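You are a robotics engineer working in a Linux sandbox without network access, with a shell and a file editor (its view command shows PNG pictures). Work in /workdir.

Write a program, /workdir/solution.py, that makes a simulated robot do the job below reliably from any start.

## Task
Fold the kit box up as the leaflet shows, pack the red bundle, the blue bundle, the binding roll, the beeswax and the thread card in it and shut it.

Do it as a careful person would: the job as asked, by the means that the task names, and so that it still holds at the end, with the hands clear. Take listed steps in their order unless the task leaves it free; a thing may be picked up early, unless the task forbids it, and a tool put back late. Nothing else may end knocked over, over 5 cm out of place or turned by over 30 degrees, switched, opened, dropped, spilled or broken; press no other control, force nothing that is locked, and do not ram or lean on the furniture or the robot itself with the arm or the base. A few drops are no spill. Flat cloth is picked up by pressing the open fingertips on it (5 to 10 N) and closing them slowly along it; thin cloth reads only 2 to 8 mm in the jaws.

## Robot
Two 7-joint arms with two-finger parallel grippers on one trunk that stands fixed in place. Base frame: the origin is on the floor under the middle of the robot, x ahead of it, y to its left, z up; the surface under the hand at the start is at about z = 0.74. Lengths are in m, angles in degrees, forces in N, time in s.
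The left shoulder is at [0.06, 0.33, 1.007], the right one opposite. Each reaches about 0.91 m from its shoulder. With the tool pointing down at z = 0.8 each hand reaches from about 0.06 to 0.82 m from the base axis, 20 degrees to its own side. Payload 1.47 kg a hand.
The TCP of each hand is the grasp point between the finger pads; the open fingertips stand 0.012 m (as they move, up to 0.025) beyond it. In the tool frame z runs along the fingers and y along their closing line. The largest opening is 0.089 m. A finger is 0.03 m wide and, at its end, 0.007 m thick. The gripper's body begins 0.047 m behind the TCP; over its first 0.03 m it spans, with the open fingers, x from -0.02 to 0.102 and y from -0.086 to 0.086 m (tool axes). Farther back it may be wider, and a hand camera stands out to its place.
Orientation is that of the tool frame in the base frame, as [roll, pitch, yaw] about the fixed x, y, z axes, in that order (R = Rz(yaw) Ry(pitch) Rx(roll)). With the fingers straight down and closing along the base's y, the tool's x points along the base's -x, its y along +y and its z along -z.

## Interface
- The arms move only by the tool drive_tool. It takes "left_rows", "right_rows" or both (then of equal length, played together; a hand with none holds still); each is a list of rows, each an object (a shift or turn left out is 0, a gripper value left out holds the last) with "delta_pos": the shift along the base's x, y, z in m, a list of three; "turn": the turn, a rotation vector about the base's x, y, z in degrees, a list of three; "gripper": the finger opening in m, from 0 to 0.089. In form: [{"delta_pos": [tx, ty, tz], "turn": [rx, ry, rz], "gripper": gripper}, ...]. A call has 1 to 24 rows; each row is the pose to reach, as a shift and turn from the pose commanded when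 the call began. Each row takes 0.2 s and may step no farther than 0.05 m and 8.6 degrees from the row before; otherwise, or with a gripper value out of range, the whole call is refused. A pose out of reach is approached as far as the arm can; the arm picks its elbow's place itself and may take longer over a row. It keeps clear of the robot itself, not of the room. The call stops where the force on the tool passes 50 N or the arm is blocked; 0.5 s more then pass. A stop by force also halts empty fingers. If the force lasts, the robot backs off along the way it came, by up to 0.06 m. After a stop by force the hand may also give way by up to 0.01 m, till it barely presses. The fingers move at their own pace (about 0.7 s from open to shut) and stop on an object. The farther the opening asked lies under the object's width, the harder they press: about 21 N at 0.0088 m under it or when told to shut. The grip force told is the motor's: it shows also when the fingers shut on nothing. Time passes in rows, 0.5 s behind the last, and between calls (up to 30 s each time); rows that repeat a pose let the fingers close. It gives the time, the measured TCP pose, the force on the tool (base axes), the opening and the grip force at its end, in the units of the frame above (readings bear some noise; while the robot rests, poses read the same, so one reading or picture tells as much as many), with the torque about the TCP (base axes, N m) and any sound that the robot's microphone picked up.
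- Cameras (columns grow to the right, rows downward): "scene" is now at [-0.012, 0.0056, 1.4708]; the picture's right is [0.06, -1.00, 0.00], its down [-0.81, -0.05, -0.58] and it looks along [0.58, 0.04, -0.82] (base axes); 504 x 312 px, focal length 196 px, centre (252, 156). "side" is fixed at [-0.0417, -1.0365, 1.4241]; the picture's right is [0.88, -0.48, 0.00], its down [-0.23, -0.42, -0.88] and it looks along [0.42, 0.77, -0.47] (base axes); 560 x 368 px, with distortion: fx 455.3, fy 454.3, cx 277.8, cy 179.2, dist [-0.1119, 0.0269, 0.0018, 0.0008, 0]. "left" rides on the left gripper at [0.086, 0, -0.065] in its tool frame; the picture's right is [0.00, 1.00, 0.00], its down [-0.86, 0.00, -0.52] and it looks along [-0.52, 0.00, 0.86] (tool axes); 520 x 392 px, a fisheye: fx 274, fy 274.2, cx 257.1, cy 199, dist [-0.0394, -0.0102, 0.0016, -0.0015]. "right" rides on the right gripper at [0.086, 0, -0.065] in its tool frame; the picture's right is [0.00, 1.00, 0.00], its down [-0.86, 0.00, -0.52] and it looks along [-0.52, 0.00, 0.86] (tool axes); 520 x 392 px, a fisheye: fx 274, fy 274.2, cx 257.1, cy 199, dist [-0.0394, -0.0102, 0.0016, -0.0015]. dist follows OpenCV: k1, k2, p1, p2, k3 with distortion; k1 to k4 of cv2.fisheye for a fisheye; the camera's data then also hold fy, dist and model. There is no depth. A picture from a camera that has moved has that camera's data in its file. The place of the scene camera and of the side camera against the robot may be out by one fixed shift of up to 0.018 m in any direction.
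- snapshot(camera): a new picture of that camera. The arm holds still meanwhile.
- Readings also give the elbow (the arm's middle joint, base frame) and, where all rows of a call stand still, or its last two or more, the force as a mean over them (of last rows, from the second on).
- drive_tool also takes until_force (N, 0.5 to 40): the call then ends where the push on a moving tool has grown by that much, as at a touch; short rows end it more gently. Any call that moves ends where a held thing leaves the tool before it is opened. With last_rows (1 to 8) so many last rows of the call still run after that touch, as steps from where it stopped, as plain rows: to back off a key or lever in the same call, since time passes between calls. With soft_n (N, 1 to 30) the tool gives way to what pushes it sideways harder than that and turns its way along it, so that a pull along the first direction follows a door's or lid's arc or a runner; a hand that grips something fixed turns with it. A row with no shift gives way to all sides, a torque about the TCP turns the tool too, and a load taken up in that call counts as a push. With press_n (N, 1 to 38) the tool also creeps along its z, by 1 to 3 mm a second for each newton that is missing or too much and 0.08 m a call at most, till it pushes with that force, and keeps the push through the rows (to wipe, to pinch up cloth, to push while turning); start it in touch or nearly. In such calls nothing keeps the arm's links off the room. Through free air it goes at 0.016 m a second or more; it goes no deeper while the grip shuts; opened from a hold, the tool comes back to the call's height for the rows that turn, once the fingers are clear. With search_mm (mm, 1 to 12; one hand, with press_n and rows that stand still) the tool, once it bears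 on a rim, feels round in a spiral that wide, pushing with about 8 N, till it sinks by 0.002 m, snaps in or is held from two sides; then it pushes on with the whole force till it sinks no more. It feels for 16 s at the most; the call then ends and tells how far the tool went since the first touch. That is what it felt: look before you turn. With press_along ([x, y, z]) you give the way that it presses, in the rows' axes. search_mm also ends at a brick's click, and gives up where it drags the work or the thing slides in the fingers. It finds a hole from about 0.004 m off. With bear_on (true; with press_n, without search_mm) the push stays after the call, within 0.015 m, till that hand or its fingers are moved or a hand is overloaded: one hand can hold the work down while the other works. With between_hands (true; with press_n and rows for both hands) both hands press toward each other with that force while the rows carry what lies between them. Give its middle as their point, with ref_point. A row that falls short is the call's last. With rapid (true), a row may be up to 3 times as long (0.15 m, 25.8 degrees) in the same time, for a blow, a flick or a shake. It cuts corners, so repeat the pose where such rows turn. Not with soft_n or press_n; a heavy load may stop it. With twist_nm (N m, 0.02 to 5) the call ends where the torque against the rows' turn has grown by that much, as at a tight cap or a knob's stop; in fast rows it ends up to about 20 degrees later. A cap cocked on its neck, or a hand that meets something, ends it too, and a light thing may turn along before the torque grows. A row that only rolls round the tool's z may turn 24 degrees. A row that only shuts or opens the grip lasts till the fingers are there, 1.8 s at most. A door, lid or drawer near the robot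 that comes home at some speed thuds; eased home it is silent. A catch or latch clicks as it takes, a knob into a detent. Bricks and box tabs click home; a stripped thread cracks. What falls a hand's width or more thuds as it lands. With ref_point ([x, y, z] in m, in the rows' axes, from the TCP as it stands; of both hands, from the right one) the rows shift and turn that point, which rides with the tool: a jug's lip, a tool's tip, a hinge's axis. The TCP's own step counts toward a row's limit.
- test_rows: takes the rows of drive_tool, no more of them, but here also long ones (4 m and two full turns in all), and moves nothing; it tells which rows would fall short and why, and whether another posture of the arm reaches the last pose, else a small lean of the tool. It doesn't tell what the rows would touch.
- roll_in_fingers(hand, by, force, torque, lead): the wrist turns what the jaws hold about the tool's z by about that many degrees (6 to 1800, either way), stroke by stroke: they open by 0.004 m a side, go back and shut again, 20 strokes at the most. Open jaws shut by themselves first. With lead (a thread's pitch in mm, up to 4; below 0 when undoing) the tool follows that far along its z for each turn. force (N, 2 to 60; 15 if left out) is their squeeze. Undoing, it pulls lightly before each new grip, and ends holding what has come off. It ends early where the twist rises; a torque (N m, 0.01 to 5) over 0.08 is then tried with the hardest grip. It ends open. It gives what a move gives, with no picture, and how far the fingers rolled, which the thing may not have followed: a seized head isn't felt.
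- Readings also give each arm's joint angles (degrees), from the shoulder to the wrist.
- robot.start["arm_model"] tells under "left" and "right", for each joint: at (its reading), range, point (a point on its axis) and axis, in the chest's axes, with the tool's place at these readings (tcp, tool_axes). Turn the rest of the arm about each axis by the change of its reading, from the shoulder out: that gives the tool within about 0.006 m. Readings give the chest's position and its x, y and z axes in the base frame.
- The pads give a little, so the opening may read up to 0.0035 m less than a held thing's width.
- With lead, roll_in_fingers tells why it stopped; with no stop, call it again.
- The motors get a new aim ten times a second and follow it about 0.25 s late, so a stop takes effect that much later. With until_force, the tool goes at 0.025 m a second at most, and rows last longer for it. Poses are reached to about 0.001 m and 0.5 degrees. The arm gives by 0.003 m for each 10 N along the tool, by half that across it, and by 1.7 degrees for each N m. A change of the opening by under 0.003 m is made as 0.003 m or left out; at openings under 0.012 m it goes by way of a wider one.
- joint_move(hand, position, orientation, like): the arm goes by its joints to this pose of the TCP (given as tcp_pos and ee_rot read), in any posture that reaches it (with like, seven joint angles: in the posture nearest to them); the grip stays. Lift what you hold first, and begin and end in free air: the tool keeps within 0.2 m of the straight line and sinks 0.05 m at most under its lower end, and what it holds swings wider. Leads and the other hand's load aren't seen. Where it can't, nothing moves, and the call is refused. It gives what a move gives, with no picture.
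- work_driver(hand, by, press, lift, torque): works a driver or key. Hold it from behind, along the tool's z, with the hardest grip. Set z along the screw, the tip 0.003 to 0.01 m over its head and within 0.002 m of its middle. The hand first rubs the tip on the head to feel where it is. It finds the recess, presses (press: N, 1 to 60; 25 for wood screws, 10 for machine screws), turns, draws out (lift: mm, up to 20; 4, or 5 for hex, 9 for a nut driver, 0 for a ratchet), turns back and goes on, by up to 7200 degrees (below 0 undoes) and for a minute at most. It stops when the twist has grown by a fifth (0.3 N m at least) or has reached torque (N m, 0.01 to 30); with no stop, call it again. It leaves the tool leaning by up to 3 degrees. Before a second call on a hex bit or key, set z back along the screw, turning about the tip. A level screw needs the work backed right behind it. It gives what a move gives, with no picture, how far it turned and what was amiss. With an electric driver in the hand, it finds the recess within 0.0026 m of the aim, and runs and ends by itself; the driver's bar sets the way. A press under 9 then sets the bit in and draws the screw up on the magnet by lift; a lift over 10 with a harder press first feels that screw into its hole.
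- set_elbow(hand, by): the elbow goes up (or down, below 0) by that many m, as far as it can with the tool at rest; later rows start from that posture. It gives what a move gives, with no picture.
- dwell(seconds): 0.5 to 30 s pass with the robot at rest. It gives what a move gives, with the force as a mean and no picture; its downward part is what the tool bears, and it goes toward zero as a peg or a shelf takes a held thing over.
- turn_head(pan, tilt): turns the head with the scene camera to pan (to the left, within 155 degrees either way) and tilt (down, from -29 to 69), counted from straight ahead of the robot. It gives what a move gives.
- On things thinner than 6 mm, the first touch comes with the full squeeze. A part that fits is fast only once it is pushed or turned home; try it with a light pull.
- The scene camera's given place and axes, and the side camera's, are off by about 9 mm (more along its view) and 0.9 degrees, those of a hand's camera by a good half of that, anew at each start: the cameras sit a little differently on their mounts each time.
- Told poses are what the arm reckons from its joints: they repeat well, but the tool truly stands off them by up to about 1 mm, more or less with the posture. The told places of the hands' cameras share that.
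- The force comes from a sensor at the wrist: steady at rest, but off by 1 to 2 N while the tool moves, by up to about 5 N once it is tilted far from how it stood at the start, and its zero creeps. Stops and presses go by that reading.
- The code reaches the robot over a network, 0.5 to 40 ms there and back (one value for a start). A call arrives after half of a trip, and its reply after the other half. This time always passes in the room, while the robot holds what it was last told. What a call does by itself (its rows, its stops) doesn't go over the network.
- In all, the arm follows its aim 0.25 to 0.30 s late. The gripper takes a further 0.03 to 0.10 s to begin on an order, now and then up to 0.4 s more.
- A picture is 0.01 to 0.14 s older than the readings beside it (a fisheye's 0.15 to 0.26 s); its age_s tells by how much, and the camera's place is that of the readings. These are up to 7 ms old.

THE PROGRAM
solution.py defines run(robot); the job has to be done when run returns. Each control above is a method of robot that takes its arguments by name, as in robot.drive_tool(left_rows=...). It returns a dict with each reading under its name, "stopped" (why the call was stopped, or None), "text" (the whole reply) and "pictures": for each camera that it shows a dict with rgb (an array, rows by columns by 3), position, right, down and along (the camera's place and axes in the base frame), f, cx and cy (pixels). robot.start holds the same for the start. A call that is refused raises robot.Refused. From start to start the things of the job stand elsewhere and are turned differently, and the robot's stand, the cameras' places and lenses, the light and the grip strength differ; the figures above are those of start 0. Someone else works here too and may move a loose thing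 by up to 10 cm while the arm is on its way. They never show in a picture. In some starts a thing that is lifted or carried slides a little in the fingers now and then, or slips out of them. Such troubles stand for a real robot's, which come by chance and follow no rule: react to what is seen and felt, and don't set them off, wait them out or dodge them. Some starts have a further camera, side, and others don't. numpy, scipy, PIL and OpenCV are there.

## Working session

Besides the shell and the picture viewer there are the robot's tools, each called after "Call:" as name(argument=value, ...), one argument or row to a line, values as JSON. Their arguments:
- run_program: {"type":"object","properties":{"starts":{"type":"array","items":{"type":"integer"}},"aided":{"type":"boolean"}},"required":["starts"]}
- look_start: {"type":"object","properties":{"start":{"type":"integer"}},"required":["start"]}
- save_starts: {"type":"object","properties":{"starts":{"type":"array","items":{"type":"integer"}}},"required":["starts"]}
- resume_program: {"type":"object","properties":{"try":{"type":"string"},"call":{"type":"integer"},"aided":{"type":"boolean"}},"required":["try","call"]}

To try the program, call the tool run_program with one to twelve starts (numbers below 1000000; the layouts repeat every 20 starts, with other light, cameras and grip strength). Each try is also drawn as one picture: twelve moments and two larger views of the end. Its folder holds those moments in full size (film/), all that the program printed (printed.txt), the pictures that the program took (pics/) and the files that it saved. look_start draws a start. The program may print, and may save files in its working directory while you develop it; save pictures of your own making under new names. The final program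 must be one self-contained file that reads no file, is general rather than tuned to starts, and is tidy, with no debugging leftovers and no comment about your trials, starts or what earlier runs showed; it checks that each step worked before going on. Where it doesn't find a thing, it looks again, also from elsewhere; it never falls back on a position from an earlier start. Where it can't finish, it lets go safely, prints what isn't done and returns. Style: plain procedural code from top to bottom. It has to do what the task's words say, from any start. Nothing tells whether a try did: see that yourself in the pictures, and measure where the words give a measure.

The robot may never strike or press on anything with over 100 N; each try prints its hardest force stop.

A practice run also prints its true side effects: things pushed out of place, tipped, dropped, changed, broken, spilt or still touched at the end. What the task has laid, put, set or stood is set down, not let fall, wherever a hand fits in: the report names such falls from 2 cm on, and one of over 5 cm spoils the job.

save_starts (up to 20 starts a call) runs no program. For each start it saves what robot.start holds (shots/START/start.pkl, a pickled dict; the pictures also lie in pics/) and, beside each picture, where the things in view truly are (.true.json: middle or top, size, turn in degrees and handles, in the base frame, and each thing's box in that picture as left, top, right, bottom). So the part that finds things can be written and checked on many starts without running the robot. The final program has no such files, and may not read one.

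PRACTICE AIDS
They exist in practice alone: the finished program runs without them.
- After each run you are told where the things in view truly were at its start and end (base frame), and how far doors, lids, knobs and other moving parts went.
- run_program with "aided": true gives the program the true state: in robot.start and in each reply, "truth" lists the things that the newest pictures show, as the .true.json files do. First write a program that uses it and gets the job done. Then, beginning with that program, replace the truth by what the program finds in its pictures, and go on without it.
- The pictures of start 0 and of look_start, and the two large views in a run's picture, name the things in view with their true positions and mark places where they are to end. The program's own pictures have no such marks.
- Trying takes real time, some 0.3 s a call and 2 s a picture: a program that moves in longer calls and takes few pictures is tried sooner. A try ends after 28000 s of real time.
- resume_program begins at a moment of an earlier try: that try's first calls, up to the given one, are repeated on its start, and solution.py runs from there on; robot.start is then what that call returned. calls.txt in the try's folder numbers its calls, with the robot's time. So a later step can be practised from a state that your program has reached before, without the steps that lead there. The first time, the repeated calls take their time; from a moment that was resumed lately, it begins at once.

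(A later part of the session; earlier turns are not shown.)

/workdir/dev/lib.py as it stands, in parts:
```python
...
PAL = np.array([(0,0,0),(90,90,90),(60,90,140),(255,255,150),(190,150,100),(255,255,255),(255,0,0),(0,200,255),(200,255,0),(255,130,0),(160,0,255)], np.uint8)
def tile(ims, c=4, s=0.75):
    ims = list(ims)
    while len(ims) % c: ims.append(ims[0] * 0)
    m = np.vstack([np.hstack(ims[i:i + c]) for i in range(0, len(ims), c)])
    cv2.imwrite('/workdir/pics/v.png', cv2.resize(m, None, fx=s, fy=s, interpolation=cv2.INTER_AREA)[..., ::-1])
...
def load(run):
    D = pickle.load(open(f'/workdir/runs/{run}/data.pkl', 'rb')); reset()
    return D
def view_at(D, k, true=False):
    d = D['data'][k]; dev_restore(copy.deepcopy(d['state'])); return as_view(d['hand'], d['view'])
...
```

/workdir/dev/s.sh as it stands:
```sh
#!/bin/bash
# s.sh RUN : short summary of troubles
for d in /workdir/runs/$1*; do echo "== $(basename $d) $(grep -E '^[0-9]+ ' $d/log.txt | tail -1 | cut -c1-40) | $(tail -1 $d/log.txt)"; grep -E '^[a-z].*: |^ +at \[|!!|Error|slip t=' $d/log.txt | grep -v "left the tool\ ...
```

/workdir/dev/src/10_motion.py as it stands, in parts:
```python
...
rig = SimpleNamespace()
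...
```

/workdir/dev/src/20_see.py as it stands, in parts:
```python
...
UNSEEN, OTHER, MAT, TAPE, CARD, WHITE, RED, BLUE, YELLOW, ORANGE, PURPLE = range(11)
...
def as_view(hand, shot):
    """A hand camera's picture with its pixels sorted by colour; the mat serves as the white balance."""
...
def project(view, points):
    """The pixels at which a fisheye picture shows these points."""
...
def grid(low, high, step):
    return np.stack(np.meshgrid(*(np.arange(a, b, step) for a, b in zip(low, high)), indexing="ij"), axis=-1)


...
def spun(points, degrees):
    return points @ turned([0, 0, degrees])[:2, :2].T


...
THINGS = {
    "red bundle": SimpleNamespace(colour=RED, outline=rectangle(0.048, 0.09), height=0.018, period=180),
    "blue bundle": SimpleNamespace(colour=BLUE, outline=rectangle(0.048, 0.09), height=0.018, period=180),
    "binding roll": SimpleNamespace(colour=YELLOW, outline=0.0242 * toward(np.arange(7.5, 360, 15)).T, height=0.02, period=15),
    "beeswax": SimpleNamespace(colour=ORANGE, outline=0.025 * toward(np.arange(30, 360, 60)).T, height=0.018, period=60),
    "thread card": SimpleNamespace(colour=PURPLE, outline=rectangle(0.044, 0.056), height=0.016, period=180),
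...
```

Call:
run_program(
  starts=[61,72,76,60,62,65,68,74],
  aided=true,
)

```text
start 61: the program ran to its end; ended at 586 s after 403 calls; force stops 0; side effects: kit box is still touched; picture: runs/046_start61/film.png
truly, at the start (base frame, m): kit box middle [0.568, -0.009, 0.741], turned 38.0 degrees; red bundle middle [0.636, 0.43, 0.749], turned -144.0 degrees; kit box inside top [0.567, -0.007, 0.743], turned 38.0 degrees; blue bundle middle [0.444, 0.388, 0.749], turned -17.0 degrees; binding roll middle [0.603, -0.293, 0.75], turned 92.0 degrees; beeswax middle [0.696, -0.241, 0.749], turned 93.0 degrees; thread card middle [0.553, -0.428, 0.748], turned -101.0 degrees; kit box right lid wing middle [0.503, 0.245, 0.741], turned to 0.0 degrees (shut 90.0, open 0.0); kit box lid middle [0.422, 0.177, 0.741], turned to 0.0 degrees (shut 90.0, open 0.0); kit box lid flap middle [0.354, 0.265, 0.741], turned to 0.0 degrees (shut 90.0, open 0.0); kit box right back ear middle [0.585, 0.157, 0.741], turned to 0.0 degrees (shut 90.0, open 0.0); kit box back wall middle [0.494, 0.086, 0.741], turned to -0.0 degrees (shut 90.0, open 0.0); kit box left lid wing middle [0.337, 0.115, 0.741], turned to 0.0 degrees (shut 90.0, open 0.0); kit box left front ear middle [0.553, -0.176, 0.741], turned to -0.0 degrees (shut 90.0, open 0.0); kit box left back ear middle [0.403, 0.015, 0.741], turned to 0.0 degrees (shut 90.0, open 0.0); kit box left side middle [0.477, -0.08, 0.741], turned to 0.0 degrees (shut 90.0, open 0.0)
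truly, at the end (base frame, m): kit box middle [0.526, -0.088, 0.741], turned -2.0 degrees; red bundle middle [0.636, 0.43, 0.749], turned -144.0 degrees; kit box inside top [0.526, -0.086, 0.743], turned -2.0 degrees; blue bundle middle [0.436, 0.446, 0.749], turned 17.0 degrees; binding roll middle [0.655, -0.362, 0.75], turned 88.0 degrees; beeswax middle [0.687, -0.441, 0.749], turned 50.0 degrees; thread card middle [0.553, -0.428, 0.748], turned -101.0 degrees; kit box right front ear middle [0.585, -0.184, 0.766], turned to 89.6 degrees (shut 90.0, open 0.0); kit box inner wall middle [0.523, -0.177, 0.766], turned to 92.2 degrees (shut 90.0, open 0.0); kit box front wall middle [0.522, -0.185, 0.766], turned to 89.4 degrees (shut 90.0, open 0.0); kit box wall top middle [0.522, -0.181, 0.79], turned to 86.9 degrees (shut 90.0, open 0.0); kit box left front ear middle [0.46, -0.179, 0.766], turned to 89.6 degrees (shut 90.0, open 0.0); kit box right side middle [0.618, -0.092, 0.766], turned to 89.2 degrees (shut 90.0, open 0.0); kit box left side middle [0.435, -0.084, 0.766], turned to 89.2 degrees (shut 90.0, open 0.0); kit box right back ear middle [0.595, 0.004, 0.766], turned to 87.8 degrees (shut 90.0, open 0.0); kit box left back ear middle [0.465, 0.008, 0.766], turned to 89.8 degrees (shut 90.0, open 0.0)
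truly, parts that move: kit box right lid wing turns from 90 (shut) to 0 (open) degrees: 0 at the start, 0 to 0.1 on the way, 0.1 at the end; kit box lid turns from 90 (shut) to 0 (open) degrees: 0 at the start, 0 to 0 on the way, -0 at the end; kit box lid flap turns from 90 (shut) to 0 (open) degrees: 0 at the start, 0 to 0 on the way, 0 at the end; kit box right back ear turns from 90 (shut) to 0 (open) degrees: 0 at the start, -13.9 to 151.3 on the way, 87.8 at the end; kit box back wall turns from 90 (shut) to 0 (open) degrees: -0 at the start, -0 to 0.1 on the way, -0 at the end; kit box left lid wing turns from 90 (shut) to 0 (open) degrees: 0 at the start, 0 to 0.1 on the way, 0.1 at the end; kit box left front ear turns from 90 (shut) to 0 (open) degrees: -0 at the start, -10.4 to 157.6 on the way, 89.6 at the end; kit box left back ear turns from 90 (shut) to 0 (open) degrees: 0 at the start, -10.3 to 154.4 on the way, 89.8 at the end

start 72: the program ran to its end; ended at 1030 s after 687 calls; force stops 0; side effects: none; picture: runs/046_start72/film.png
truly, at the start (base frame, m): kit box middle [0.525, 0.019, 0.741], turned 20.0 degrees; red bundle middle [0.428, 0.453, 0.749], turned -141.0 degrees; kit box inside top [0.524, 0.02, 0.743], turned 20.0 degrees; blue bundle middle [0.678, 0.504, 0.749], turned -109.0 degrees; binding roll middle [0.712, -0.183, 0.75], turned 115.0 degrees; beeswax middle [0.573, -0.255, 0.749], turned 169.0 degrees; thread card middle [0.37, -0.237, 0.748], turned 124.0 degrees; kit box left front ear middle [0.458, -0.136, 0.741], turned to -0.0 degrees (shut 90.0, open 0.0); kit box left side middle [0.416, -0.021, 0.741], turned to 0.0 degrees (shut 90.0, open 0.0); kit box front wall middle [0.566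, -0.095, 0.741], turned to -0.0 degrees (shut 90.0, open 0.0); kit box wall top middle [0.575, -0.121, 0.741], turned to -0.0 degrees (shut 90.0, open 0.0); kit box inner wall middle [0.584, -0.146, 0.741], turned to 0.0 degrees (shut 90.0, open 0.0); kit box lid middle [0.444, 0.241, 0.741], turned to 0.0 degrees (shut 90.0, open 0.0); kit box left lid wing middle [0.344, 0.208, 0.741], turned to 0.0 degrees (shut 90.0, open 0.0); kit box lid flap middle [0.407, 0.345, 0.741], turned to 0.0 degrees (shut 90.0, open 0.0); kit box back wall middle [0.484, 0.132, 0.741], turned to -0.0 degrees (shut 90.0, open 0.0)
truly, at the end (base frame, m): kit box middle [0.495, -0.087, 0.741], turned -2.0 degrees; red bundle middle [0.543, -0.044, 0.752], turned 88.0 degrees; kit box inside top [0.495, -0.085, 0.743], turned -2.0 degrees; blue bundle middle [0.463, -0.076, 0.752], turned 178.0 degrees; binding roll middle [0.458, -0.028, 0.753], turned -174.0 degrees; beeswax middle [0.53, -0.132, 0.752], turned 177.0 degrees; thread card middle [0.457, -0.135, 0.751], turned 177.0 degrees; kit box lid middle [0.496, -0.08, 0.788], turned to 93.4 degrees (shut 90.0, open 0.0); kit box right lid wing middle [0.583, -0.086, 0.769], turned to 88.2 degrees (shut 90.0, open 0.0); kit box right side middle [0.587, -0.091, 0.766], turned to 89.4 degrees (shut 90.0, open 0.0); kit box wall top middle [0.492, -0.181, 0.79], turned to 86.6 degrees (shut 90.0, open 0.0); kit box right front ear middle [0.554, -0.183, 0.766], turned to 89.6 degrees (shut 90.0, open 0.0); kit box lid flap middle [0.492, -0.172, 0.767], turned to 86.3 degrees (shut 90.0, open 0.0); kit box inner wall middle [0.492, -0.177, 0.766], turned to 92.5 degrees (shut 90.0, open 0.0); kit box right back ear middle [0.564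, 0.004, 0.766], turned to 89.5 degrees (shut 90.0, open 0.0); kit box front wall middle [0.492, -0.184, 0.766], turned to 89.4 degrees (shut 90.0, open 0.0)
truly, parts that move: kit box left front ear turns from 90 (shut) to 0 (open) degrees: -0 at the start, -23.5 to 153.3 on the way, 89.6 at the end; kit box left side turns from 90 (shut) to 0 (open) degrees: 0 at the start, 0 to 144.5 on the way, 89.4 at the end; kit box front wall turns from 90 (shut) to 0 (open) degrees: -0 at the start, -0 to 90.6 on the way, 89.4 at the end; kit box wall top turns from 90 (shut) to 0 (open) degrees: -0 at the start, -0.1 to 87.9 on the way, 86.6 at the end; kit box inner wall turns from 90 (shut) to 0 (open) degrees: 0 at the start, 0 to 124 on the way, 92.5 at the end; kit box lid turns from 90 (shut) to 0 (open) degrees: 0 at the start, -1.1 to 93.4 on the way, 93.4 at the end; kit box left lid wing turns from 90 (shut) to 0 (open) degrees: 0 at the start, 0 to 164.4 on the way, 97.4 at the end; kit box lid flap turns from 90 (shut) to 0 (open) degrees: 0 at the start, 0 to 105.6 on the way, 86.3 at the end

start 76: the program ran to its end; ended at 390 s after 348 calls; force stops 0; side effects: none; picture: runs/046_start76/film.png
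truly, at the start (base frame, m): kit box middle [0.35, 0.05, 0.741], turned -174.0 degrees; red bundle middle [0.464, 0.353, 0.749], turned 133.0 degrees; kit box inside top [0.35, 0.048, 0.743], turned -174.0 degrees; blue bundle middle [0.674, 0.315, 0.749], turned -120.0 degrees; binding roll middle [0.287, -0.365, 0.75], turned -51.0 degrees; beeswax middle [0.527, -0.44, 0.749], turned -117.0 degrees; thread card middle [0.403, -0.452, 0.748], turned 108.0 degrees; kit box left side middle [0.465, 0.061, 0.741], turned to 0.0 degrees (shut 90.0, open 0.0); kit box left front ear middle [0.453, 0.183, 0.741], turned to -0.0 degrees (shut 90.0, open 0.0); kit box front wall middle [0.338, 0.17, 0.741], turned to -0.0 degrees (shut 90.0, open 0.0); kit box left back ear middle [0.477, -0.059, 0.741], turned to 0.0 degrees (shut 90.0, open 0.0); kit box lid middle [0.373, -0.185, 0.741], turned to 0.0 degrees (shut 90.0, open 0.0); kit box left lid wing middle [0.479, -0.178, 0.741], turned to 0.0 degrees (shut 90.0, open 0.0); kit box wall top middle [0.336, 0.197, 0.741], turned to -0.0 degrees (shut 90.0, open 0.0); kit box lid flap middle [0.384, -0.296, 0.741], turned to 0.0 degrees (shut 90.0, open 0.0); kit box leaflet middle [0.679, -0.078, 0.873], turned -91.0 degrees
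truly, at the end (base frame, m): kit box middle [0.352, 0.049, 0.742], turned -175.0 degrees; red bundle middle [0.464, 0.353, 0.749], turned 133.0 degrees; kit box inside top [0.352, 0.047, 0.743], turned -175.0 degrees; blue bundle middle [0.674, 0.315, 0.749], turned -120.0 degrees; binding roll middle [0.287, -0.365, 0.75], turned -51.0 degrees; beeswax middle [0.527, -0.44, 0.749], turned -117.0 degrees; thread card middle [0.403, -0.452, 0.748], turned 108.0 degrees; kit box left side middle [0.467, 0.06, 0.742], turned to 0.0 degrees (shut 90.0, open 0.0); kit box leaflet middle [0.679, -0.078, 0.873], turned -91.0 degrees; kit box left back ear middle [0.478, -0.06, 0.742], turned to 0.0 degrees (shut 90.0, open 0.0); kit box left front ear middle [0.455, 0.182, 0.742], turned to 0.0 degrees (shut 90.0, open 0.0); kit box back wall middle [0.364, -0.071, 0.741], turned to -0.0 degrees (shut 90.0, open 0.0); kit box front wall middle [0.341, 0.169, 0.742], turned to 0.0 degrees (shut 90.0, open 0.0); kit box wall top middle [0.338, 0.196, 0.742], turned to -0.0 degrees (shut 90.0, open 0.0); kit box inner wall middle [0.335, 0.223, 0.742], turned to -0.0 degrees (shut 90.0, open 0.0); kit box left lid wing middle [0.48, -0.18, 0.742], turned to 0.0 degrees (shut 90.0, open 0.0)
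truly, parts that move: kit box left side turns from 90 (shut) to 0 (open) degrees: 0 at the start, 0 to 0 on the way, 0 at the end; kit box left front ear turns from 90 (shut) to 0 (open) degrees: -0 at the start, -0 to -0 on the way, 0 at the end; kit box front wall turns from 90 (shut) to 0 (open) degrees: -0 at the start, -0 to -0 on the way, 0 at the end; kit box left back ear turns from 90 (shut) to 0 (open) degrees: 0 at the start, 0 to 0 on the way, 0 at the end; kit box lid turns from 90 (shut) to 0 (open) degrees: 0 at the start, 0 to 0 on the way, 0 at the end; kit box left lid wing turns from 90 (shut) to 0 (open) degrees: 0 at the start, 0 to 0 on the way, 0 at the end; kit box wall top turns from 90 (shut) to 0 (open) degrees: -0 at the start, -0 to -0 on the way, -0 at the end; kit box lid flap turns from 90 (shut) to 0 (open) degrees: 0 at the start, 0 to 0 on the way, 0 at the end

start 60: the program ran to its end; ended at 1012 s after 676 calls; force stops 0; side effects: kit binding is still touched; picture: runs/046_start60/film.png
truly, at the start (base frame, m): kit box middle [0.439, 0.138, 0.741], turned 154.0 degrees; red bundle middle [0.43, 0.472, 0.749], turned 112.0 degrees; kit box inside top [0.439, 0.137, 0.743], turned 154.0 degrees; blue bundle middle [0.671, 0.326, 0.749], turned -91.0 degrees; binding roll middle [0.53, -0.173, 0.75], turned -59.0 degrees; beeswax middle [0.395, -0.43, 0.749], turned 24.0 degrees; thread card middle [0.744, -0.265, 0.748], turned -120.0 degrees; kit box left lid wing middle [0.431, -0.123, 0.741], turned to 0.0 degrees (shut 90.0, open 0.0); kit box lid flap middle [0.288, -0.175, 0.741], turned to 0.0 degrees (shut 90.0, open 0.0); kit box lid middle [0.337, -0.075, 0.741], turned to 0.0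 degrees (shut 90.0, open 0.0); kit box right side middle [0.335, 0.189, 0.741], turned to 0.0 degrees (shut 90.0, open 0.0); kit box right front ear middle [0.389, 0.299, 0.741], turned to -0.0 degrees (shut 90.0, open 0.0); kit box front wall middle [0.492, 0.247, 0.741], turned to -0.0 degrees (shut 90.0, open 0.0); kit box left back ear middle [0.491, -0.02, 0.741], turned to 0.0 degrees (shut 90.0, open 0.0); kit box wall top middle [0.504, 0.272, 0.741], turned to -0.0 degrees (shut 90.0, open 0.0); kit box inner wall middle [0.515, 0.296, 0.741], turned to 0.0 degrees (shut 90.0, open 0.0)
truly, at the end (base frame, m): kit box middle [0.472, 0.083, 0.741], turned -177.0 degrees; red bundle middle [0.518, 0.043, 0.752], turned 93.0 degrees; kit box inside top [0.472, 0.081, 0.743], turned -177.0 degrees; blue bundle middle [0.443, 0.075, 0.752], turned -177.0 degrees; binding roll middle [0.438, 0.02, 0.867], turned -11.0 degrees; beeswax middle [0.395, -0.43, 0.749], turned 24.0 degrees; thread card middle [0.744, -0.265, 0.748], turned -120.0 degrees; kit box right back ear middle [0.412, -0.014, 0.766], turned to 88.7 degrees (shut 90.0, open 0.0); kit box right side middle [0.38, 0.078, 0.766], turned to 89.1 degrees (shut 90.0, open 0.0); kit box back wall middle [0.478, -0.034, 0.754], turned to 32.2 degrees (shut 90.0, open 0.0); kit box left back ear middle [0.542, -0.007, 0.766], turned to 88.6 degrees (shut 90.0, open 0.0); kit box right lid wing middle [0.396, -0.13, 0.832], turned to 86.4 degrees (shut 90.0, open 0.0); kit box lid middle [0.484, -0.132, 0.815], turned to -1.0 degrees (shut 90.0, open 0.0); kit box wall top middle [0.466, 0.176, 0.79], turned to 87.0 degrees (shut 90.0, open 0.0); kit box left side middle [0.563, 0.088, 0.766], turned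 to 89.1 degrees (shut 90.0, open 0.0); kit box inner wall middle [0.467, 0.172, 0.766], turned to 92.2 degrees (shut 90.0, open 0.0)
truly, parts that move: kit box left lid wing turns from 90 (shut) to 0 (open) degrees: 0 at the start, 0 to 147.5 on the way, 87.3 at the end; kit box lid flap turns from 90 (shut) to 0 (open) degrees: 0 at the start, 0 to 104.4 on the way, 60.8 at the end; kit box lid turns from 90 (shut) to 0 (open) degrees: 0 at the start, -1 to 11.6 on the way, -1 at the end; kit box right side turns from 90 (shut) to 0 (open) degrees: 0 at the start, 0 to 144 on the way, 89.1 at the end; kit box right front ear turns from 90 (shut) to 0 (open) degrees: -0 at the start, -22 to 154.7 on the way, 89.6 at the end; kit box front wall turns from 90 (shut) to 0 (open) degrees: -0 at the start, -0 to 90.6 on the way, 89.4 at the end; kit box left back ear turns from 90 (shut) to 0 (open) degrees: 0 at the start, -11.3 to 152.5 on the way, 88.6 at the end; kit box wall top turns from 90 (shut) to 0 (open) degrees: -0 at the start, -0.1 to 88.2 on the way, 87 at the end

start 62: the program ran to its end; ended at 1135 s after 746 calls; force stops 0; side effects: none; picture: runs/046_start62/film.png
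truly, at the start (base frame, m): kit box middle [0.559, 0.081, 0.741], turned -166.0 degrees; red bundle middle [0.57, 0.393, 0.749], turned -4.0 degrees; kit box inside top [0.559, 0.08, 0.743], turned -166.0 degrees; blue bundle middle [0.592, 0.522, 0.749], turned -22.0 degrees; binding roll middle [0.641, -0.359, 0.75], turned 85.0 degrees; beeswax middle [0.864, -0.249, 0.749], turned 14.0 degrees; thread card middle [0.492, -0.399, 0.748], turned 71.0 degrees; kit box right front ear middle [0.417, 0.172, 0.741], turned to -0.0 degrees (shut 90.0, open 0.0); kit box right lid wing middle [0.514, -0.177, 0.741], turned to 0.0 degrees (shut 90.0, open 0.0); kit box inner wall middle [0.517, 0.251, 0.741], turned to 0.0 degrees (shut 90.0, open 0.0); kit box wall top middle [0.523, 0.225, 0.741], turned to -0.0 degrees (shut 90.0, open 0.0); kit box front wall middle [0.53, 0.198, 0.741], turned to -0.0 degrees (shut 90.0, open 0.0); kit box right back ear middle [0.476, -0.063, 0.741], turned to 0.0 degrees (shut 90.0, open 0.0); kit box right side middle [0.447, 0.053, 0.741], turned to 0.0 degrees (shut 90.0, open 0.0); kit box lid middle [0.616, -0.148, 0.741], turned to 0.0 degrees (shut 90.0, open 0.0); kit box lid flap middle [0.643, -0.256, 0.741], turned to 0.0 degrees (shut 90.0, open 0.0)
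truly, at the end (base frame, m): kit box middle [0.557, 0.089, 0.741], turned -179.0 degrees; red bundle middle [0.598, 0.045, 0.752], turned -89.0 degrees; kit box inside top [0.557, 0.087, 0.743], turned -179.0 degrees; blue bundle middle [0.526, 0.082, 0.752], turned 1.0 degrees; binding roll middle [0.519, 0.025, 0.753], turned 172.0 degrees; beeswax middle [0.592, 0.136, 0.752], turned 2.0 degrees; thread card middle [0.518, 0.138, 0.751], turned -178.0 degrees; kit box lid middle [0.557, 0.082, 0.789], turned to 92.7 degrees (shut 90.0, open 0.0); kit box left lid wing middle [0.645, 0.086, 0.771], turned to 87.7 degrees (shut 90.0, open 0.0); kit box left side middle [0.649, 0.09, 0.766], turned to 89.2 degrees (shut 90.0, open 0.0); kit box wall top middle [0.555, 0.183, 0.79], turned to 86.1 degrees (shut 90.0, open 0.0); kit box lid flap middle [0.556, 0.174, 0.77], turned to 86.9 degrees (shut 90.0, open 0.0); kit box left front ear middle [0.618, 0.183, 0.766], turned to 89.6 degrees (shut 90.0, open 0.0); kit box inner wall middle [0.555, 0.179, 0.766], turned to 93.0 degrees (shut 90.0, open 0.0); kit box left back ear middle [0.623, -0.004, 0.766], turned to 89.4 degrees (shut 90.0, open 0.0); kit box front wall middle [0.555, 0.186, 0.766], turned to 89.4 degrees (shut 90.0, open 0.0)
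truly, parts that move: kit box right front ear turns from 90 (shut) to 0 (open) degrees: -0 at the start, -68 to 158.8 on the way, 89.6 at the end; kit box right lid wing turns from 90 (shut) to 0 (open) degrees: 0 at the start, 0 to 158.9 on the way, 94.6 at the end; kit box inner wall turns from 90 (shut) to 0 (open) degrees: 0 at the start, 0 to 125.7 on the way, 93 at the end; kit box wall top turns from 90 (shut) to 0 (open) degrees: -0 at the start, -0.1 to 87.6 on the way, 86.1 at the end; kit box front wall turns from 90 (shut) to 0 (open) degrees: -0 at the start, -0 to 90.6 on the way, 89.4 at the end; kit box right back ear turns from 90 (shut) to 0 (open) degrees: 0 at the start, -68 to 156.7 on the way, 89.4 at the end; kit box right side turns from 90 (shut) to 0 (open) degrees: 0 at the start, 0 to 157.5 on the way, 89.2 at the end; kit box lid turns from 90 (shut) to 0 (open) degrees: 0 at the start, -1 to 92.7 on the way, 92.7 at the end

start 65: the program ran to its end; ended at 1073 s after 714 calls; force stops 0; side effects: none; picture: runs/046_start65/film.png
truly, at the start (base frame, m): kit box middle [0.594, 0.081, 0.741], turned 177.0 degrees; red bundle middle [0.464, 0.498, 0.749], turned 72.0 degrees; kit box inside top [0.594, 0.079, 0.743], turned 177.0 degrees; blue bundle middle [0.49, 0.363, 0.749], turned 59.0 degrees; binding roll middle [0.677, -0.331, 0.75], turned -136.0 degrees; beeswax middle [0.854, -0.22, 0.749], turned 29.0 degrees; thread card middle [0.431, -0.249, 0.748], turned 107.0 degrees; kit box right front ear middle [0.486, 0.21, 0.741], turned to -0.0 degrees (shut 90.0, open 0.0); kit box wall top middle [0.603, 0.229, 0.741], turned to -0.0 degrees (shut 90.0, open 0.0); kit box inner wall middle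 [0.604, 0.256, 0.741], turned to 0.0 degrees (shut 90.0, open 0.0); kit box front wall middle [0.601, 0.201, 0.741], turned to -0.0 degrees (shut 90.0, open 0.0); kit box right side middle [0.478, 0.088, 0.741], turned to 0.0 degrees (shut 90.0, open 0.0); kit box right lid wing middle [0.474, -0.152, 0.741], turned to 0.0 degrees (shut 90.0, open 0.0); kit box left front ear middle [0.716, 0.196, 0.741], turned to -0.0 degrees (shut 90.0, open 0.0); kit box lid middle [0.58, -0.155, 0.741], turned to 0.0 degrees (shut 90.0, open 0.0); kit box right back ear middle [0.472, -0.032, 0.741], turned to 0.0 degrees (shut 90.0, open 0.0)
truly, at the end (base frame, m): kit box middle [0.546, 0.092, 0.741], turned -179.0 degrees; red bundle middle [0.59, 0.05, 0.752], turned -89.0 degrees; kit box inside top [0.546, 0.09, 0.743], turned -179.0 degrees; blue bundle middle [0.518, 0.085, 0.752], turned 1.0 degrees; binding roll middle [0.51, 0.03, 0.753], turned -45.0 degrees; beeswax middle [0.581, 0.134, 0.752], turned 2.0 degrees; thread card middle [0.509, 0.137, 0.751], turned -179.0 degrees; kit box lid middle [0.547, 0.085, 0.789], turned to 92.6 degrees (shut 90.0, open 0.0); kit box left lid wing middle [0.634, 0.089, 0.771], turned to 87.9 degrees (shut 90.0, open 0.0); kit box left side middle [0.638, 0.093, 0.766], turned to 89.2 degrees (shut 90.0, open 0.0); kit box wall top middle [0.545, 0.185, 0.79], turned to 86.7 degrees (shut 90.0, open 0.0); kit box lid flap middle [0.545, 0.177, 0.77], turned to 87.0 degrees (shut 90.0, open 0.0); kit box left front ear middle [0.607, 0.186, 0.766], turned to 89.6 degrees (shut 90.0, open 0.0); kit box left back ear middle [0.613, -0.001, 0.766], turned to 89.4 degrees (shut 90.0, open 0.0); kit box inner wall middle [0.545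, 0.181, 0.766], turned to 92.5 degrees (shut 90.0, open 0.0); kit box front wall middle [0.545, 0.188, 0.766], turned to 89.4 degrees (shut 90.0, open 0.0)
truly, parts that move: kit box right front ear turns from 90 (shut) to 0 (open) degrees: -0 at the start, -11.9 to 156.6 on the way, 89.6 at the end; kit box wall top turns from 90 (shut) to 0 (open) degrees: -0 at the start, -0.1 to 88 on the way, 86.7 at the end; kit box inner wall turns from 90 (shut) to 0 (open) degrees: 0 at the start, 0 to 124.4 on the way, 92.5 at the end; kit box front wall turns from 90 (shut) to 0 (open) degrees: -0 at the start, -0 to 90.6 on the way, 89.4 at the end; kit box right side turns from 90 (shut) to 0 (open) degrees: 0 at the start, 0 to 140.2 on the way, 89.2 at the end; kit box right lid wing turns from 90 (shut) to 0 (open) degrees: 0 at the start, 0 to 162.5 on the way, 96.2 at the end; kit box left front ear turns from 90 (shut) to 0 (open) degrees: -0 at the start, -12.5 to 149.5 on the way, 89.6 at the end; kit box lid turns from 90 (shut) to 0 (open) degrees: 0 at the start, 0 to 92.6 on the way, 92.6 at the end

start 68: the program ran to its end; ended at 1204 s after 804 calls; force stops 0; side effects: none; picture: runs/046_start68/film.png
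truly, at the start (base frame, m): kit box middle [0.589, 0.131, 0.741], turned -180.0 degrees; red bundle middle [0.573, 0.458, 0.749], turned -143.0 degrees; kit box inside top [0.589, 0.129, 0.743], turned -180.0 degrees; blue bundle middle [0.826, 0.417, 0.749], turned 6.0 degrees; binding roll middle [0.455, -0.244, 0.75], turned -176.0 degrees; beeswax middle [0.623, -0.311, 0.749], turned 102.0 degrees; thread card middle [0.447, -0.364, 0.748], turned -27.0 degrees; kit box right front ear middle [0.472, 0.252, 0.741], turned to -0.0 degrees (shut 90.0, open 0.0); kit box right lid wing middle [0.485, -0.109, 0.741], turned to 0.0 degrees (shut 90.0, open 0.0); kit box front wall middle [0.588, 0.252, 0.741], turned to -0.0 degrees (shut 90.0, open 0.0); kit box wall top middle [0.588, 0.279, 0.741], turned to -0.0 degrees (shut 90.0, open 0.0); kit box right side middle [0.473, 0.13, 0.741], turned to 0.0 degrees (shut 90.0, open 0.0); kit box inner wall middle [0.587, 0.306, 0.741], turned to 0.0 degrees (shut 90.0, open 0.0); kit box right back ear middle [0.474, 0.01, 0.741], turned to 0.0 degrees (shut 90.0, open 0.0); kit box lid middle [0.591, -0.105, 0.741], turned to 0.0 degrees (shut 90.0, open 0.0); kit box lid flap middle [0.591, -0.216, 0.741], turned to 0.0 degrees (shut 90.0, open 0.0)
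truly, at the end (base frame, m): kit box middle [0.542, 0.146, 0.741], turned -179.0 degrees; red bundle middle [0.586, 0.1, 0.752], turned 91.0 degrees; kit box inside top [0.542, 0.144, 0.743], turned -179.0 degrees; blue bundle middle [0.514, 0.135, 0.752], turned 1.0 degrees; binding roll middle [0.507, 0.078, 0.753], turned -122.0 degrees; beeswax middle [0.579, 0.184, 0.752], turned 121.0 degrees; thread card middle [0.505, 0.185, 0.756], turned 2.0 degrees; kit box lid middle [0.542, 0.14, 0.79], turned to 91.3 degrees (shut 90.0, open 0.0); kit box left lid wing middle [0.63, 0.145, 0.771], turned to 87.7 degrees (shut 90.0, open 0.0); kit box left side middle [0.634, 0.148, 0.766], turned to 89.1 degrees (shut 90.0, open 0.0); kit box wall top middle [0.54, 0.24, 0.79], turned to 86.6 degrees (shut 90.0, open 0.0); kit box lid flap middle [0.54, 0.232, 0.77], turned to 88.5 degrees (shut 90.0, open 0.0); kit box left front ear middle [0.603, 0.241, 0.766], turned to 89.6 degrees (shut 90.0, open 0.0); kit box inner wall middle [0.54, 0.236, 0.766], turned to 92.6 degrees (shut 90.0, open 0.0); kit box left back ear middle [0.608, 0.054, 0.766], turned to 89.5 degrees (shut 90.0, open 0.0); kit box front wall middle [0.54, 0.243, 0.766], turned to 89.4 degrees (shut 90.0, open 0.0)
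truly, parts that move: kit box right front ear turns from 90 (shut) to 0 (open) degrees: -0 at the start, -11.2 to 154.7 on the way, 89.6 at the end; kit box right lid wing turns from 90 (shut) to 0 (open) degrees: 0 at the start, 0 to 158.5 on the way, 94.4 at the end; kit box front wall turns from 90 (shut) to 0 (open) degrees: -0 at the start, -0 to 90.6 on the way, 89.4 at the end; kit box wall top turns from 90 (shut) to 0 (open) degrees: -0 at the start, -0.1 to 88 on the way, 86.6 at the end; kit box right side turns from 90 (shut) to 0 (open) degrees: 0 at the start, 0 to 139.9 on the way, 89.1 at the end; kit box inner wall turns from 90 (shut) to 0 (open) degrees: 0 at the start, 0 to 124.8 on the way, 92.6 at the end; kit box right back ear turns from 90 (shut) to 0 (open) degrees: 0 at the start, -11.2 to 153.1 on the way, 89.5 at the end; kit box lid turns from 90 (shut) to 0 (open) degrees: 0 at the start, -3.5 to 91.3 on the way, 91.3 at the end

start 74: the program ran to its end; ended at 1175 s after 799 calls; force stops 0; side effects: none; picture: runs/046_start74/film.png
truly, at the start (base frame, m): kit box middle [0.542, -0.059, 0.741], turned 167.0 degrees; red bundle middle [0.523, 0.254, 0.749], turned -155.0 degrees; kit box inside top [0.542, -0.061, 0.743], turned 167.0 degrees; blue bundle middle [0.716, 0.241, 0.749], turned 159.0 degrees; binding roll middle [0.537, -0.489, 0.75], turned 179.0 degrees; beeswax middle [0.689, -0.311, 0.749], turned 17.0 degrees; thread card middle [0.771, -0.338, 0.748], turned -76.0 degrees; kit box lid middle [0.49, -0.289, 0.741], turned to 0.0 degrees (shut 90.0, open 0.0); kit box right lid wing middle [0.386, -0.269, 0.741], turned to 0.0 degrees (shut 90.0, open 0.0); kit box lid flap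 middle [0.465, -0.398, 0.741], turned to 0.0 degrees (shut 90.0, open 0.0); kit box right front ear middle [0.456, 0.086, 0.741], turned to -0.0 degrees (shut 90.0, open 0.0); kit box left lid wing middle [0.592, -0.316, 0.741], turned to 0.0 degrees (shut 90.0, open 0.0); kit box back wall middle [0.515, -0.177, 0.741], turned to -0.0 degrees (shut 90.0, open 0.0); kit box right back ear middle [0.403, -0.151, 0.741], turned to 0.0 degrees (shut 90.0, open 0.0); kit box inner wall middle [0.581, 0.112, 0.741], turned to 0.0 degrees (shut 90.0, open 0.0); kit box wall top middle [0.575, 0.086, 0.741], turned to -0.0 degrees (shut 90.0, open 0.0)
truly, at the end (base frame, m): kit box middle [0.501, 0.081, 0.741], turned -178.0 degrees; red bundle middle [0.544, 0.041, 0.752], turned 93.0 degrees; kit box inside top [0.501, 0.079, 0.743], turned -178.0 degrees; blue bundle middle [0.472, 0.074, 0.752], turned -179.0 degrees; binding roll middle [0.466, 0.018, 0.753], turned -75.0 degrees; beeswax middle [0.536, 0.126, 0.752], turned 64.0 degrees; thread card middle [0.463, 0.127, 0.751], turned 3.0 degrees; kit box lid middle [0.501, 0.074, 0.789], turned to 92.8 degrees (shut 90.0, open 0.0); kit box left lid wing middle [0.589, 0.08, 0.77], turned to 87.7 degrees (shut 90.0, open 0.0); kit box left side middle [0.593, 0.085, 0.766], turned to 89.2 degrees (shut 90.0, open 0.0); kit box wall top middle [0.497, 0.174, 0.79], turned to 87.0 degrees (shut 90.0, open 0.0); kit box lid flap middle [0.498, 0.166, 0.769], turned to 86.8 degrees (shut 90.0, open 0.0); kit box left front ear middle [0.56, 0.177, 0.766], turned to 89.6 degrees (shut 90.0, open 0.0); kit box left back ear middle [0.57, -0.01, 0.766], turned to 89.4 degrees (shut 90.0, open 0.0); kit box inner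 wall middle [0.497, 0.17, 0.766], turned to 92.2 degrees (shut 90.0, open 0.0); kit box front wall middle [0.497, 0.178, 0.766], turned to 89.4 degrees (shut 90.0, open 0.0)
truly, parts that move: kit box lid turns from 90 (shut) to 0 (open) degrees: 0 at the start, -1 to 92.8 on the way, 92.8 at the end; kit box right lid wing turns from 90 (shut) to 0 (open) degrees: 0 at the start, 0 to 161.5 on the way, 95.8 at the end; kit box lid flap turns from 90 (shut) to 0 (open) degrees: 0 at the start, 0 to 105.7 on the way, 86.8 at the end; kit box right front ear turns from 90 (shut) to 0 (open) degrees: -0 at the start, -11.4 to 157 on the way, 89.6 at the end; kit box left lid wing turns from 90 (shut) to 0 (open) degrees: 0 at the start, 0 to 148 on the way, 87.7 at the end; kit box back wall turns from 90 (shut) to 0 (open) degrees: -0 at the start, -0.9 to 90.5 on the way, 87.4 at the end; kit box right back ear turns from 90 (shut) to 0 (open) degrees: 0 at the start, -11.3 to 154.9 on the way, 89.4 at the end; kit box inner wall turns from 90 (shut) to 0 (open) degrees: 0 at the start, 0 to 123.4 on the way, 92.2 at the end
```

```bash
cd /workdir; dev/s.sh 046 200; grep -h elbow runs/046*/log.txt | cut -c1-120 | sed -E 's/ +/ /g' | head -30
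```

```text
== 046_start60 12 packing the binding roll t=826.0 real | end 1011.7 real=1723
the far side: the fingers met something beside the blue bundle
 at [clear_work_room:890, pick_up:830] 46.9
packing the binding roll: the box does not lie as expected
 at [<lambda>:1418, pack:1346, locate:957] 852.0
packing the binding roll: the box does not lie as expected
 at [<lambda>:1418, pack:1346, locate:957] 905.4
packing the binding roll: the box does not lie as expected
 at [<lambda>:1418, pack:1346, locate:957] 958.4
packing the binding roll: the box does not lie as expected
 at [<lambda>:1418, pack:1346, locate:957] 1011.7
== 046_start61 5 the front wall t=487.7 real=798 | end 585.9 real=1013
the near side: the finger slipped off the near side
 at [<lambda>:1410, fold_side:1126, fold_up:1115, pry_up:1082] 239.9
 !! 571.2 out of reach [left hand out of reach, approached as far as the arm can: row 1 (row 1: the arm would meet the other arm; short by 0.005 m and 0.0 degrees)]
 !! 571.9 out of reach [left hand out of reach, approached as far as the arm can: row 1 (row 1: the arm would meet the other arm; short by 0.005 m and 0.0 degrees)]
 !! 572.7 out of reach [left hand out of reach, approached as far as the arm can: row 1 (row 1: the arm would meet the other arm; short by 0.005 m and 0.0 degrees)]
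the front wall: the left hand cannot rise
 at [roll_front:1230, lift:255] 572.7
 !! 575.0 out of reach [left hand out of reach, approached as far as the arm can: row 1 (row 1: the arm would meet the other arm; short by 0.005 m and 0.0 degrees)]
 !! 575.8 out of reach [left hand out of reach, approached as far as the arm can: row 1 (row 1: the arm would meet the other arm; short by 0.005 m and 0.0 degrees)]
 !! 576.6 out of reach [left hand out of reach, approached as far as the arm can: row 1 (row 1: the arm would meet the other arm; short by 0.005 m and 0.0 degrees)]
 !! 577.4 out of reach [left hand out of reach, approached as far as the arm can: row 1 (row 1: the arm would meet the other arm; short by 0.005 m and 0.0 degrees)]
the front wall: the left hand cannot rise
 at [let_go:1385, lift:255] 577.4
 !! 579.3 out of reach [left hand out of reach, approached as far as the arm can: row 1 (row 1: the arm would meet the other arm; short by 0.005 m and 0.0 degrees)]
 !! 580.1 out of reach [left hand out of reach, approached as far as the arm can: row 1 (row 1: the arm would meet the other arm; short by 0.005 m and 0.0 degrees)]
 !! 580.8 out of reach [left hand out of reach, approached as far as the arm can: row 1 (row 1: the arm would meet the other arm; short by 0.005 m and 0.0 degrees)]
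 !! 581.6 out of reach [left hand out of reach, approached as far as the arm can: row 1 (row 1: the arm would meet the other arm; short by 0.005 m and 0.0 degrees)]
the front wall: the left hand cannot rise
 at [let_go:1385, lift:255] 581.6
 !! 583.5 out of reach [left hand out of reach, approached as far as the arm can: row 1 (row 1: the arm would meet the other arm; short by 0.005 m and 0.0 degrees)]
 !! 584.3 out of reach [left hand out of reach, approached as far as the arm can: row 1 (row 1: the arm would meet the other arm; short by 0.005 m and 0.0 degrees)]
 !! 585.1 out of reach [left hand out of reach, approached as far as the arm can: row 1 (row 1: the arm would meet the other arm; short by 0.005 m and 0.0 degrees)]
 !! 585.9 out of reach [left hand out of reach, approached as far as the arm can: row 1 (row 1: the arm would meet the other arm; short by 0.005 m and 0.0 degrees)]
the front wall: the left hand cannot rise
 at [let_go:1385, lift:255] 585.9
== 046_start62 15 shutting the lid t=1067.9 real=1795 | end 1134.8 real=1943
 slip t=890.3 r [ 77.2 -447.4 231.5] F [-0.2 0.1 0.1] 0.0377 heard: thud
packing the binding roll: the binding roll slipped out of the fingers
 at [<lambda>:1418, pack:1345, travel:722, lift:253, follow:181, play:158] 890.3
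packing the beeswax: the fingers missed the beeswax
 at [<lambda>:1418, pack:1336, pick_up:834] 957.3
== 046_start65 15 shutting the lid t=1003.3 real=1671 | end 1072.6 real=1817
the far side: the fingers missed the binding roll
 at [clear_work_room:890, pick_up:834] 74.1
 slip t=900.3 r [ 85.9 -213.4 229.5] F [ 0.1 -0.4 0.1] 0.0331 heard: thud
packing the beeswax: the beeswax slipped out of the fingers
 at [<lambda>:1418, pack:1345, travel:728, move:204, follow:181, play:158] 900.3
== 046_start68 15 shutting the lid t=1043.8 real=1782 | end 1203.8 real=2131
packing the binding roll: the binding roll is not where it was
 at [<lambda>:1418, pack:1336, pick_up:821, look_closely:782] 848.7
packing the binding roll: the box does not lie as expected
 at [<lambda>:1418, pack:1346, locate:957] 886.9
packing the beeswax: the fingers missed the beeswax
 at [<lambda>:1418, pack:1336, pick_up:834] 961.5
shutting the lid: the box is lost from sight
 at [shut_lid:1317, inspect:979, recognise_box:969] 1110.0
== 046_start72 15 shutting the lid t=961.9 real=1644 | end 1030.2 real=1786
== 046_start74 15 shutting the lid t=1110.2 real=1909 | end 1174.5 real=2054
the near side: the finger slipped off the near side
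 at [<lambda>:1410, fold_side:1126, fold_up:1115, pry_up:1082] 235.0
the near side: the finger slipped off the near side
 at [<lambda>:1410, fold_side:1126, fold_up:1115, pry_up:1082] 312.0
== 046_start76 0 finding the blank t=0.0 real=0 | end 389.6 real=547
finding the blank: not to be found: blue bundle
 at [study_blank:950, find_things:921] 72.5
finding the blank: not to be found: blue bundle
 at [study_blank:950, find_things:921] 150.7
finding the blank: not to be found: blue bundle
 at [study_blank:950, find_things:921] 230.1
finding the blank: not to be found: blue bundle
 at [study_blank:950, find_things:921] 307.8
finding the blank: not to be found: blue bundle
 at [study_blank:950, find_things:921] 389.6
 elbow 8.8 right [ 62. -13. -53.] -> [ 5. -8. -1.] [ 0.3 0.3 -0.3] 
 elbow 716.6 right [-41. -1. 36.] -> [-41. -1. 36.] [-0. -0.3 -0.2] 
 elbow 7.3 left [ 56. -12. -64.] -> [-12. -5. -1.] [-0. -0. 0.2] 
 elbow 10.5 right [ 79. -20. -66.] -> [ 4. -7. 0.] [ 0.2 -0.1 0.1] 
 elbow 307.1 left [ 4. -1. 40.] -> [ 4. -1. 40.] [-0.1 0.1 0.7] 
 elbow 7.0 right [ 60. -12. -52.] -> [ 5. -7. -1.] [ 0.1 -0.1 -0.4] 
 elbow 376.5 right [-31. 26. 56.] -> [12. 12. 8.] [-0. -0.7 0.1] 
 elbow 7.4 left [ 55. -12. -63.] -> [-13. -5. -1.] [ 0.2 -0. -0.1] 
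 elbow 10.2 right [ 61. -12. -52.] -> [ 4. -8. -0.] [-0.2 0.3 -0.5] 
 elbow 330.6 right [-32. 24. 57.] -> [12. 11. 8.] [-0. -0. 0.] 
 elbow 7.1 left [ 52. -11. -61.] -> [-12. -5. -2.] [-0.2 0.2 -0.3] 
 elbow 196.6 right [ 8. 0. 33.] -> [ 8. 0. 33.] [ 0.6 -0.1 -0.3] 
 elbow 370.7 left [-14. -1. 34.] -> [-14. -1. 34.] [ 0.2 -0.6 0.5] 
 elbow 434.7 left [-10. 8. 34.] -> [ 0. 7. 23.] [0.7 0.3 0.6] 
 elbow 7.0 right [ 64. -13. -54.] -> [ 5. -8. -1.] [ 0.1 -0.1 -0.2] 
 elbow 7.0 right [ 61. -12. -52.] -> [ 5. -8. -0.] [-0.1 -0.2 -0.4] 
 elbow 112.0 left [-21. -32. 53.] -> [ 35. -23. 0.] [-0.2 -0.4 -0. ] 
 elbow 118.3 left [ 39. -28. -55.] -> [-26. -14. -1.] [ 0.3 -0.2 -0.2] 
 elbow 191.6 left [-90. 31. 129.] -> [ 35. -23. 0.] [-0.3 0.1 -0.2] 
 elbow 197.7 left [ 40. -28. -56.] -> [-27. -14. -1.] [-0.2 0.3 -0.8] 
 elbow 269.4 left [-20. -30. 53.] -> [ 36. -22. 0.] [ 0.1 0.1 -0.2] 
 elbow 275.5 left [ 39. -28. -56.] -> [-27. -14. -0.] [ 0.6 -0.1 -0.9] 
 elbow 349.0 left [-20. -31. 53.] -> [ 36. -22. 0.] [-0.2 0.2 -0.7] 
 elbow 355.1 left [ 40. -28. -56.] -> [-27. -14. -0.] [ 0.5 -0.6 -0.2] 
```

```bash
cd /workdir && grep "spot" runs/046_start76/log.txt | head -9; python3 - <<'E'
exec(open('dev/lib.py').read())
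D=load('046_start76')
ims=[]
for k in (0,2):
    v=view_at(D,k); ims+= [v.shot['rgb'], PAL[v.colour]]
print(D['data'][12]['state']['table'])
tile(ims,2,1.0)
E
```

```text
   spot#9 red bundle 1.63 [0.464 0.352] err [ 0. -1.] 0 
   spot#9 blue bundle 0.54 [0.488 0.714] err [-186.  399.] 28 NO
   spot#9 binding roll 1.37 [ 0.291 -0.364] err [4. 1.] 6 
   spot#9 beeswax 1.72 [ 0.527 -0.442] err [ 0. -2.] 1 
   spot#9 thread card 1.70 [ 0.402 -0.451] err [-1.  1.] -1 
   spot#13 blue bundle 0.53 [ 0.415 -0.465] err [-259. -780.] 28 NO
   spot#17 blue bundle 0.52 [0.543 0.634] err [-131.  319.] 38 NO
   spot#21 blue bundle 0.54 [ 0.498 -0.382] err [-176. -697.] 32 NO
   spot#31 red bundle 1.61 [0.464 0.353] err [0. 0.] 0 
{'top': np.float64(0.7398107709136701), 'edge': np.float64(0.2520000000000001), 'leaflet': namespace(place=array([ 0.6784, -0.0834]), turn=-2.0), 'right': np.float64(-0.6519999999999997), 'left': np.float64(0.7240000000000015)}
```

View /workdir/pics/v.png

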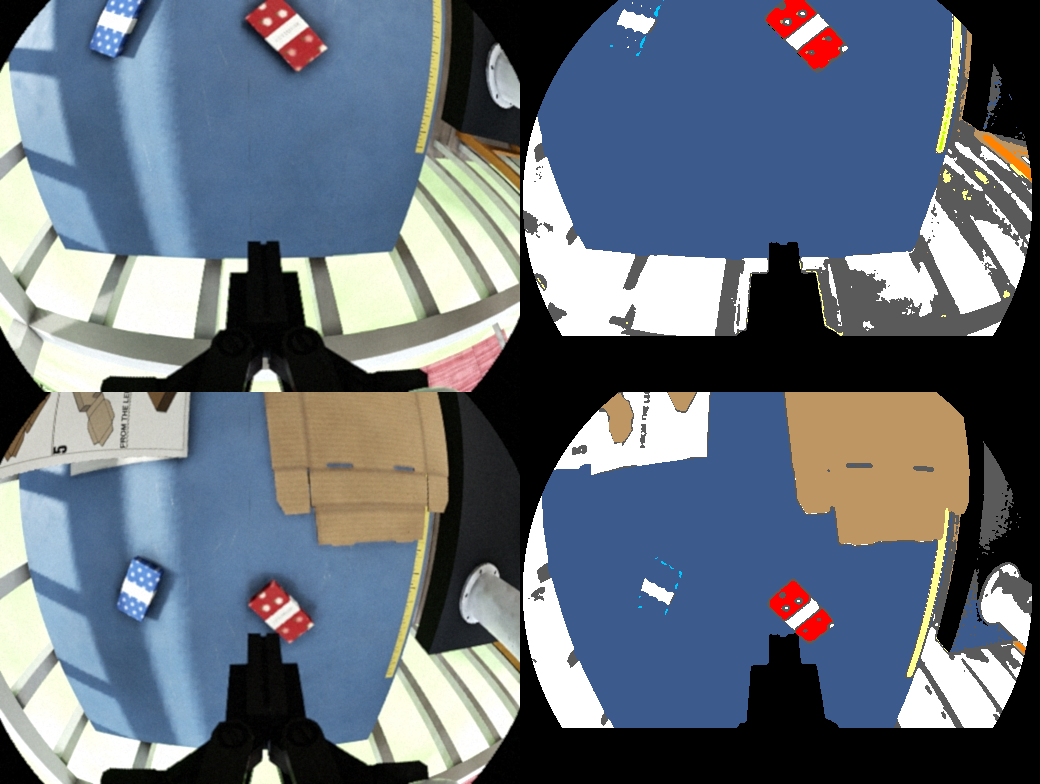

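```bash
cd /workdir && cat > dev/v9.py <<'E'
exec(open('dev/lib.py').read())
import os
# collect (light, red, blue) samples for each thing and for the mat from survey views
S={n:[] for n in list(THINGS)+['mat','card']}
for run in sorted(os.listdir('runs')):
    if run<'039' or not os.path.exists(f'runs/{run}/data.pkl'): continue
    try: D=load(run)
    except Exception as e: continue
    if not D['data'] or D['data'][0].get('step')!='finding the blank' or len(D['data'])<11: continue
    for k in list(range(10))+[i for i,d in enumerate(D['data']) if d['step'].startswith('pack')][:14]:
        d=D['data'][k]
        if not d['truth']: continue
        rig.holding=None
        v=as_view(d['hand'],d['view']); rig.mount=D['data'][10]['state']['rig']['mount']
        rgb=cv2.GaussianBlur(d['view']['rgb'].astype(np.float32),(0,0),0.7)+4
        cast,level=rig.balance[d['hand']]
        F=np.dstack([rgb.max(axis=2)/level, np.log(rgb[...,::2]/rgb[...,1:2])-cast, rgb.max(axis=2)])
        mat=cv2.erode((v.colour==MAT).astype(np.uint8),np.ones((5,5)))>0
        pl=grid((0.42,-0.55),(0.9,0.6),0.01).reshape(-1,2); keep=np.ones(len(pl),bool)
        for t in d['truth']:
            if t['name'] in THINGS and t['centre'][2]<0.76:
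                th=THINGS[t['name']]; pts=grid((-.018,-.018),(.018,.018),0.002).reshape(-1,2)
                if 'bundle' in t['name']: pts=np.r_[pts*(0.6,1)+(0.028,0),pts*(0.6,1)-(0.028,0)]
                p=project(v,np.c_[spun(pts,t['yaw'])+t['centre'][:2],[t['centre'][2]+th.height/2]*len(pts)]).round().astype(int)
                if (p>5).all() and (p<(515,240)).all(): S[t['name']].append((run,k,F[p[:,1],p[:,0]]))
        for t in D['truth'].values():
            if t['name'] in THINGS: keep&=np.linalg.norm(pl-t['centre'][:2],axis=1)>0.08
        for t in d['truth']:
            if t['name'] in THINGS: keep&=np.linalg.norm(pl-t['centre'][:2],axis=1)>0.08
        p=project(v,np.c_[pl[keep],[0.74]*keep.sum()]).round().astype(int); p=p[(p>5).all(axis=1)&(p<(515,330)).all(axis=1)]
        p=p[mat[p[:,1],p[:,0]]]
        if k<4: S['mat'].append((run,k,F[p[:,1],p[:,0]]))
        cd=cv2.erode((v.colour==CARD).astype(np.uint8),np.ones((7,7)))>0
        if 4<=k<10: S['card'].append((run,k,F[cd][::150]))
pickle.dump(S,open('dev/samples.pkl','wb'))
E
python3 dev/v9.py; python3 - <<'E'
import pickle, numpy as np, cv2
S=pickle.load(open('/workdir/dev/samples.pkl','rb'))
col={'mat':(120,120,120),'card':(60,110,160),'blue bundle':(255,120,0),'red bundle':(0,0,255),'binding roll':(0,200,200),'beeswax':(0,130,255),'thread card':(200,0,160)}
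ims=[np.full((560,520,3),255,np.uint8) for _ in range(3)]
for n,c in col.items():
    F=np.concatenate([s[2] for s in S[n]]); print(n,len(S[n]),len(F))
    F=F[np.random.permutation(len(F))[:12000]]
    for im,(x,y) in zip(ims,((F[:,0]*200,280-F[:,2]*250),(F[:,0]*200,380-F[:,1]*250),(200+F[:,1]*250,280-F[:,2]*250))):
        ok=(x>=0)&(x<520)&(y>=0)&(y<560); im[y[ok].astype(int),x[ok].astype(int)]=c
for im,(x0,sx,y0,t) in zip(ims,((0,200,280,'blue vs light'),(0,200,380,'red vs light'),(200,250,280,'blue vs red'))):
    for a in np.arange(-1,3,0.5): cv2.putText(im,f'{a}',(int(x0+a*sx),550),0,0.4,(0,0,0)); cv2.line(im,(int(x0+a*sx),0),(int(x0+a*sx),560),(220,220,220))
    for a in np.arange(-1,1.6,0.25): cv2.putText(im,f'{a}',(0,int(y0-a*250)),0,0.4,(0,0,0)); cv2.line(im,(30,int(y0-a*250)),(520,int(y0-a*250)),(220,220,220))
    cv2.putText(im,t,(200,15),0,0.5,(0,0,0))
cv2.imwrite('/workdir/pics/v.png',np.hstack(ims))
E
```

```text
mat 88 93351
card 132 63700
blue bundle 71 46008
red bundle 101 65448
binding roll 68 22032
beeswax 68 22032
thread card 55 17820
```

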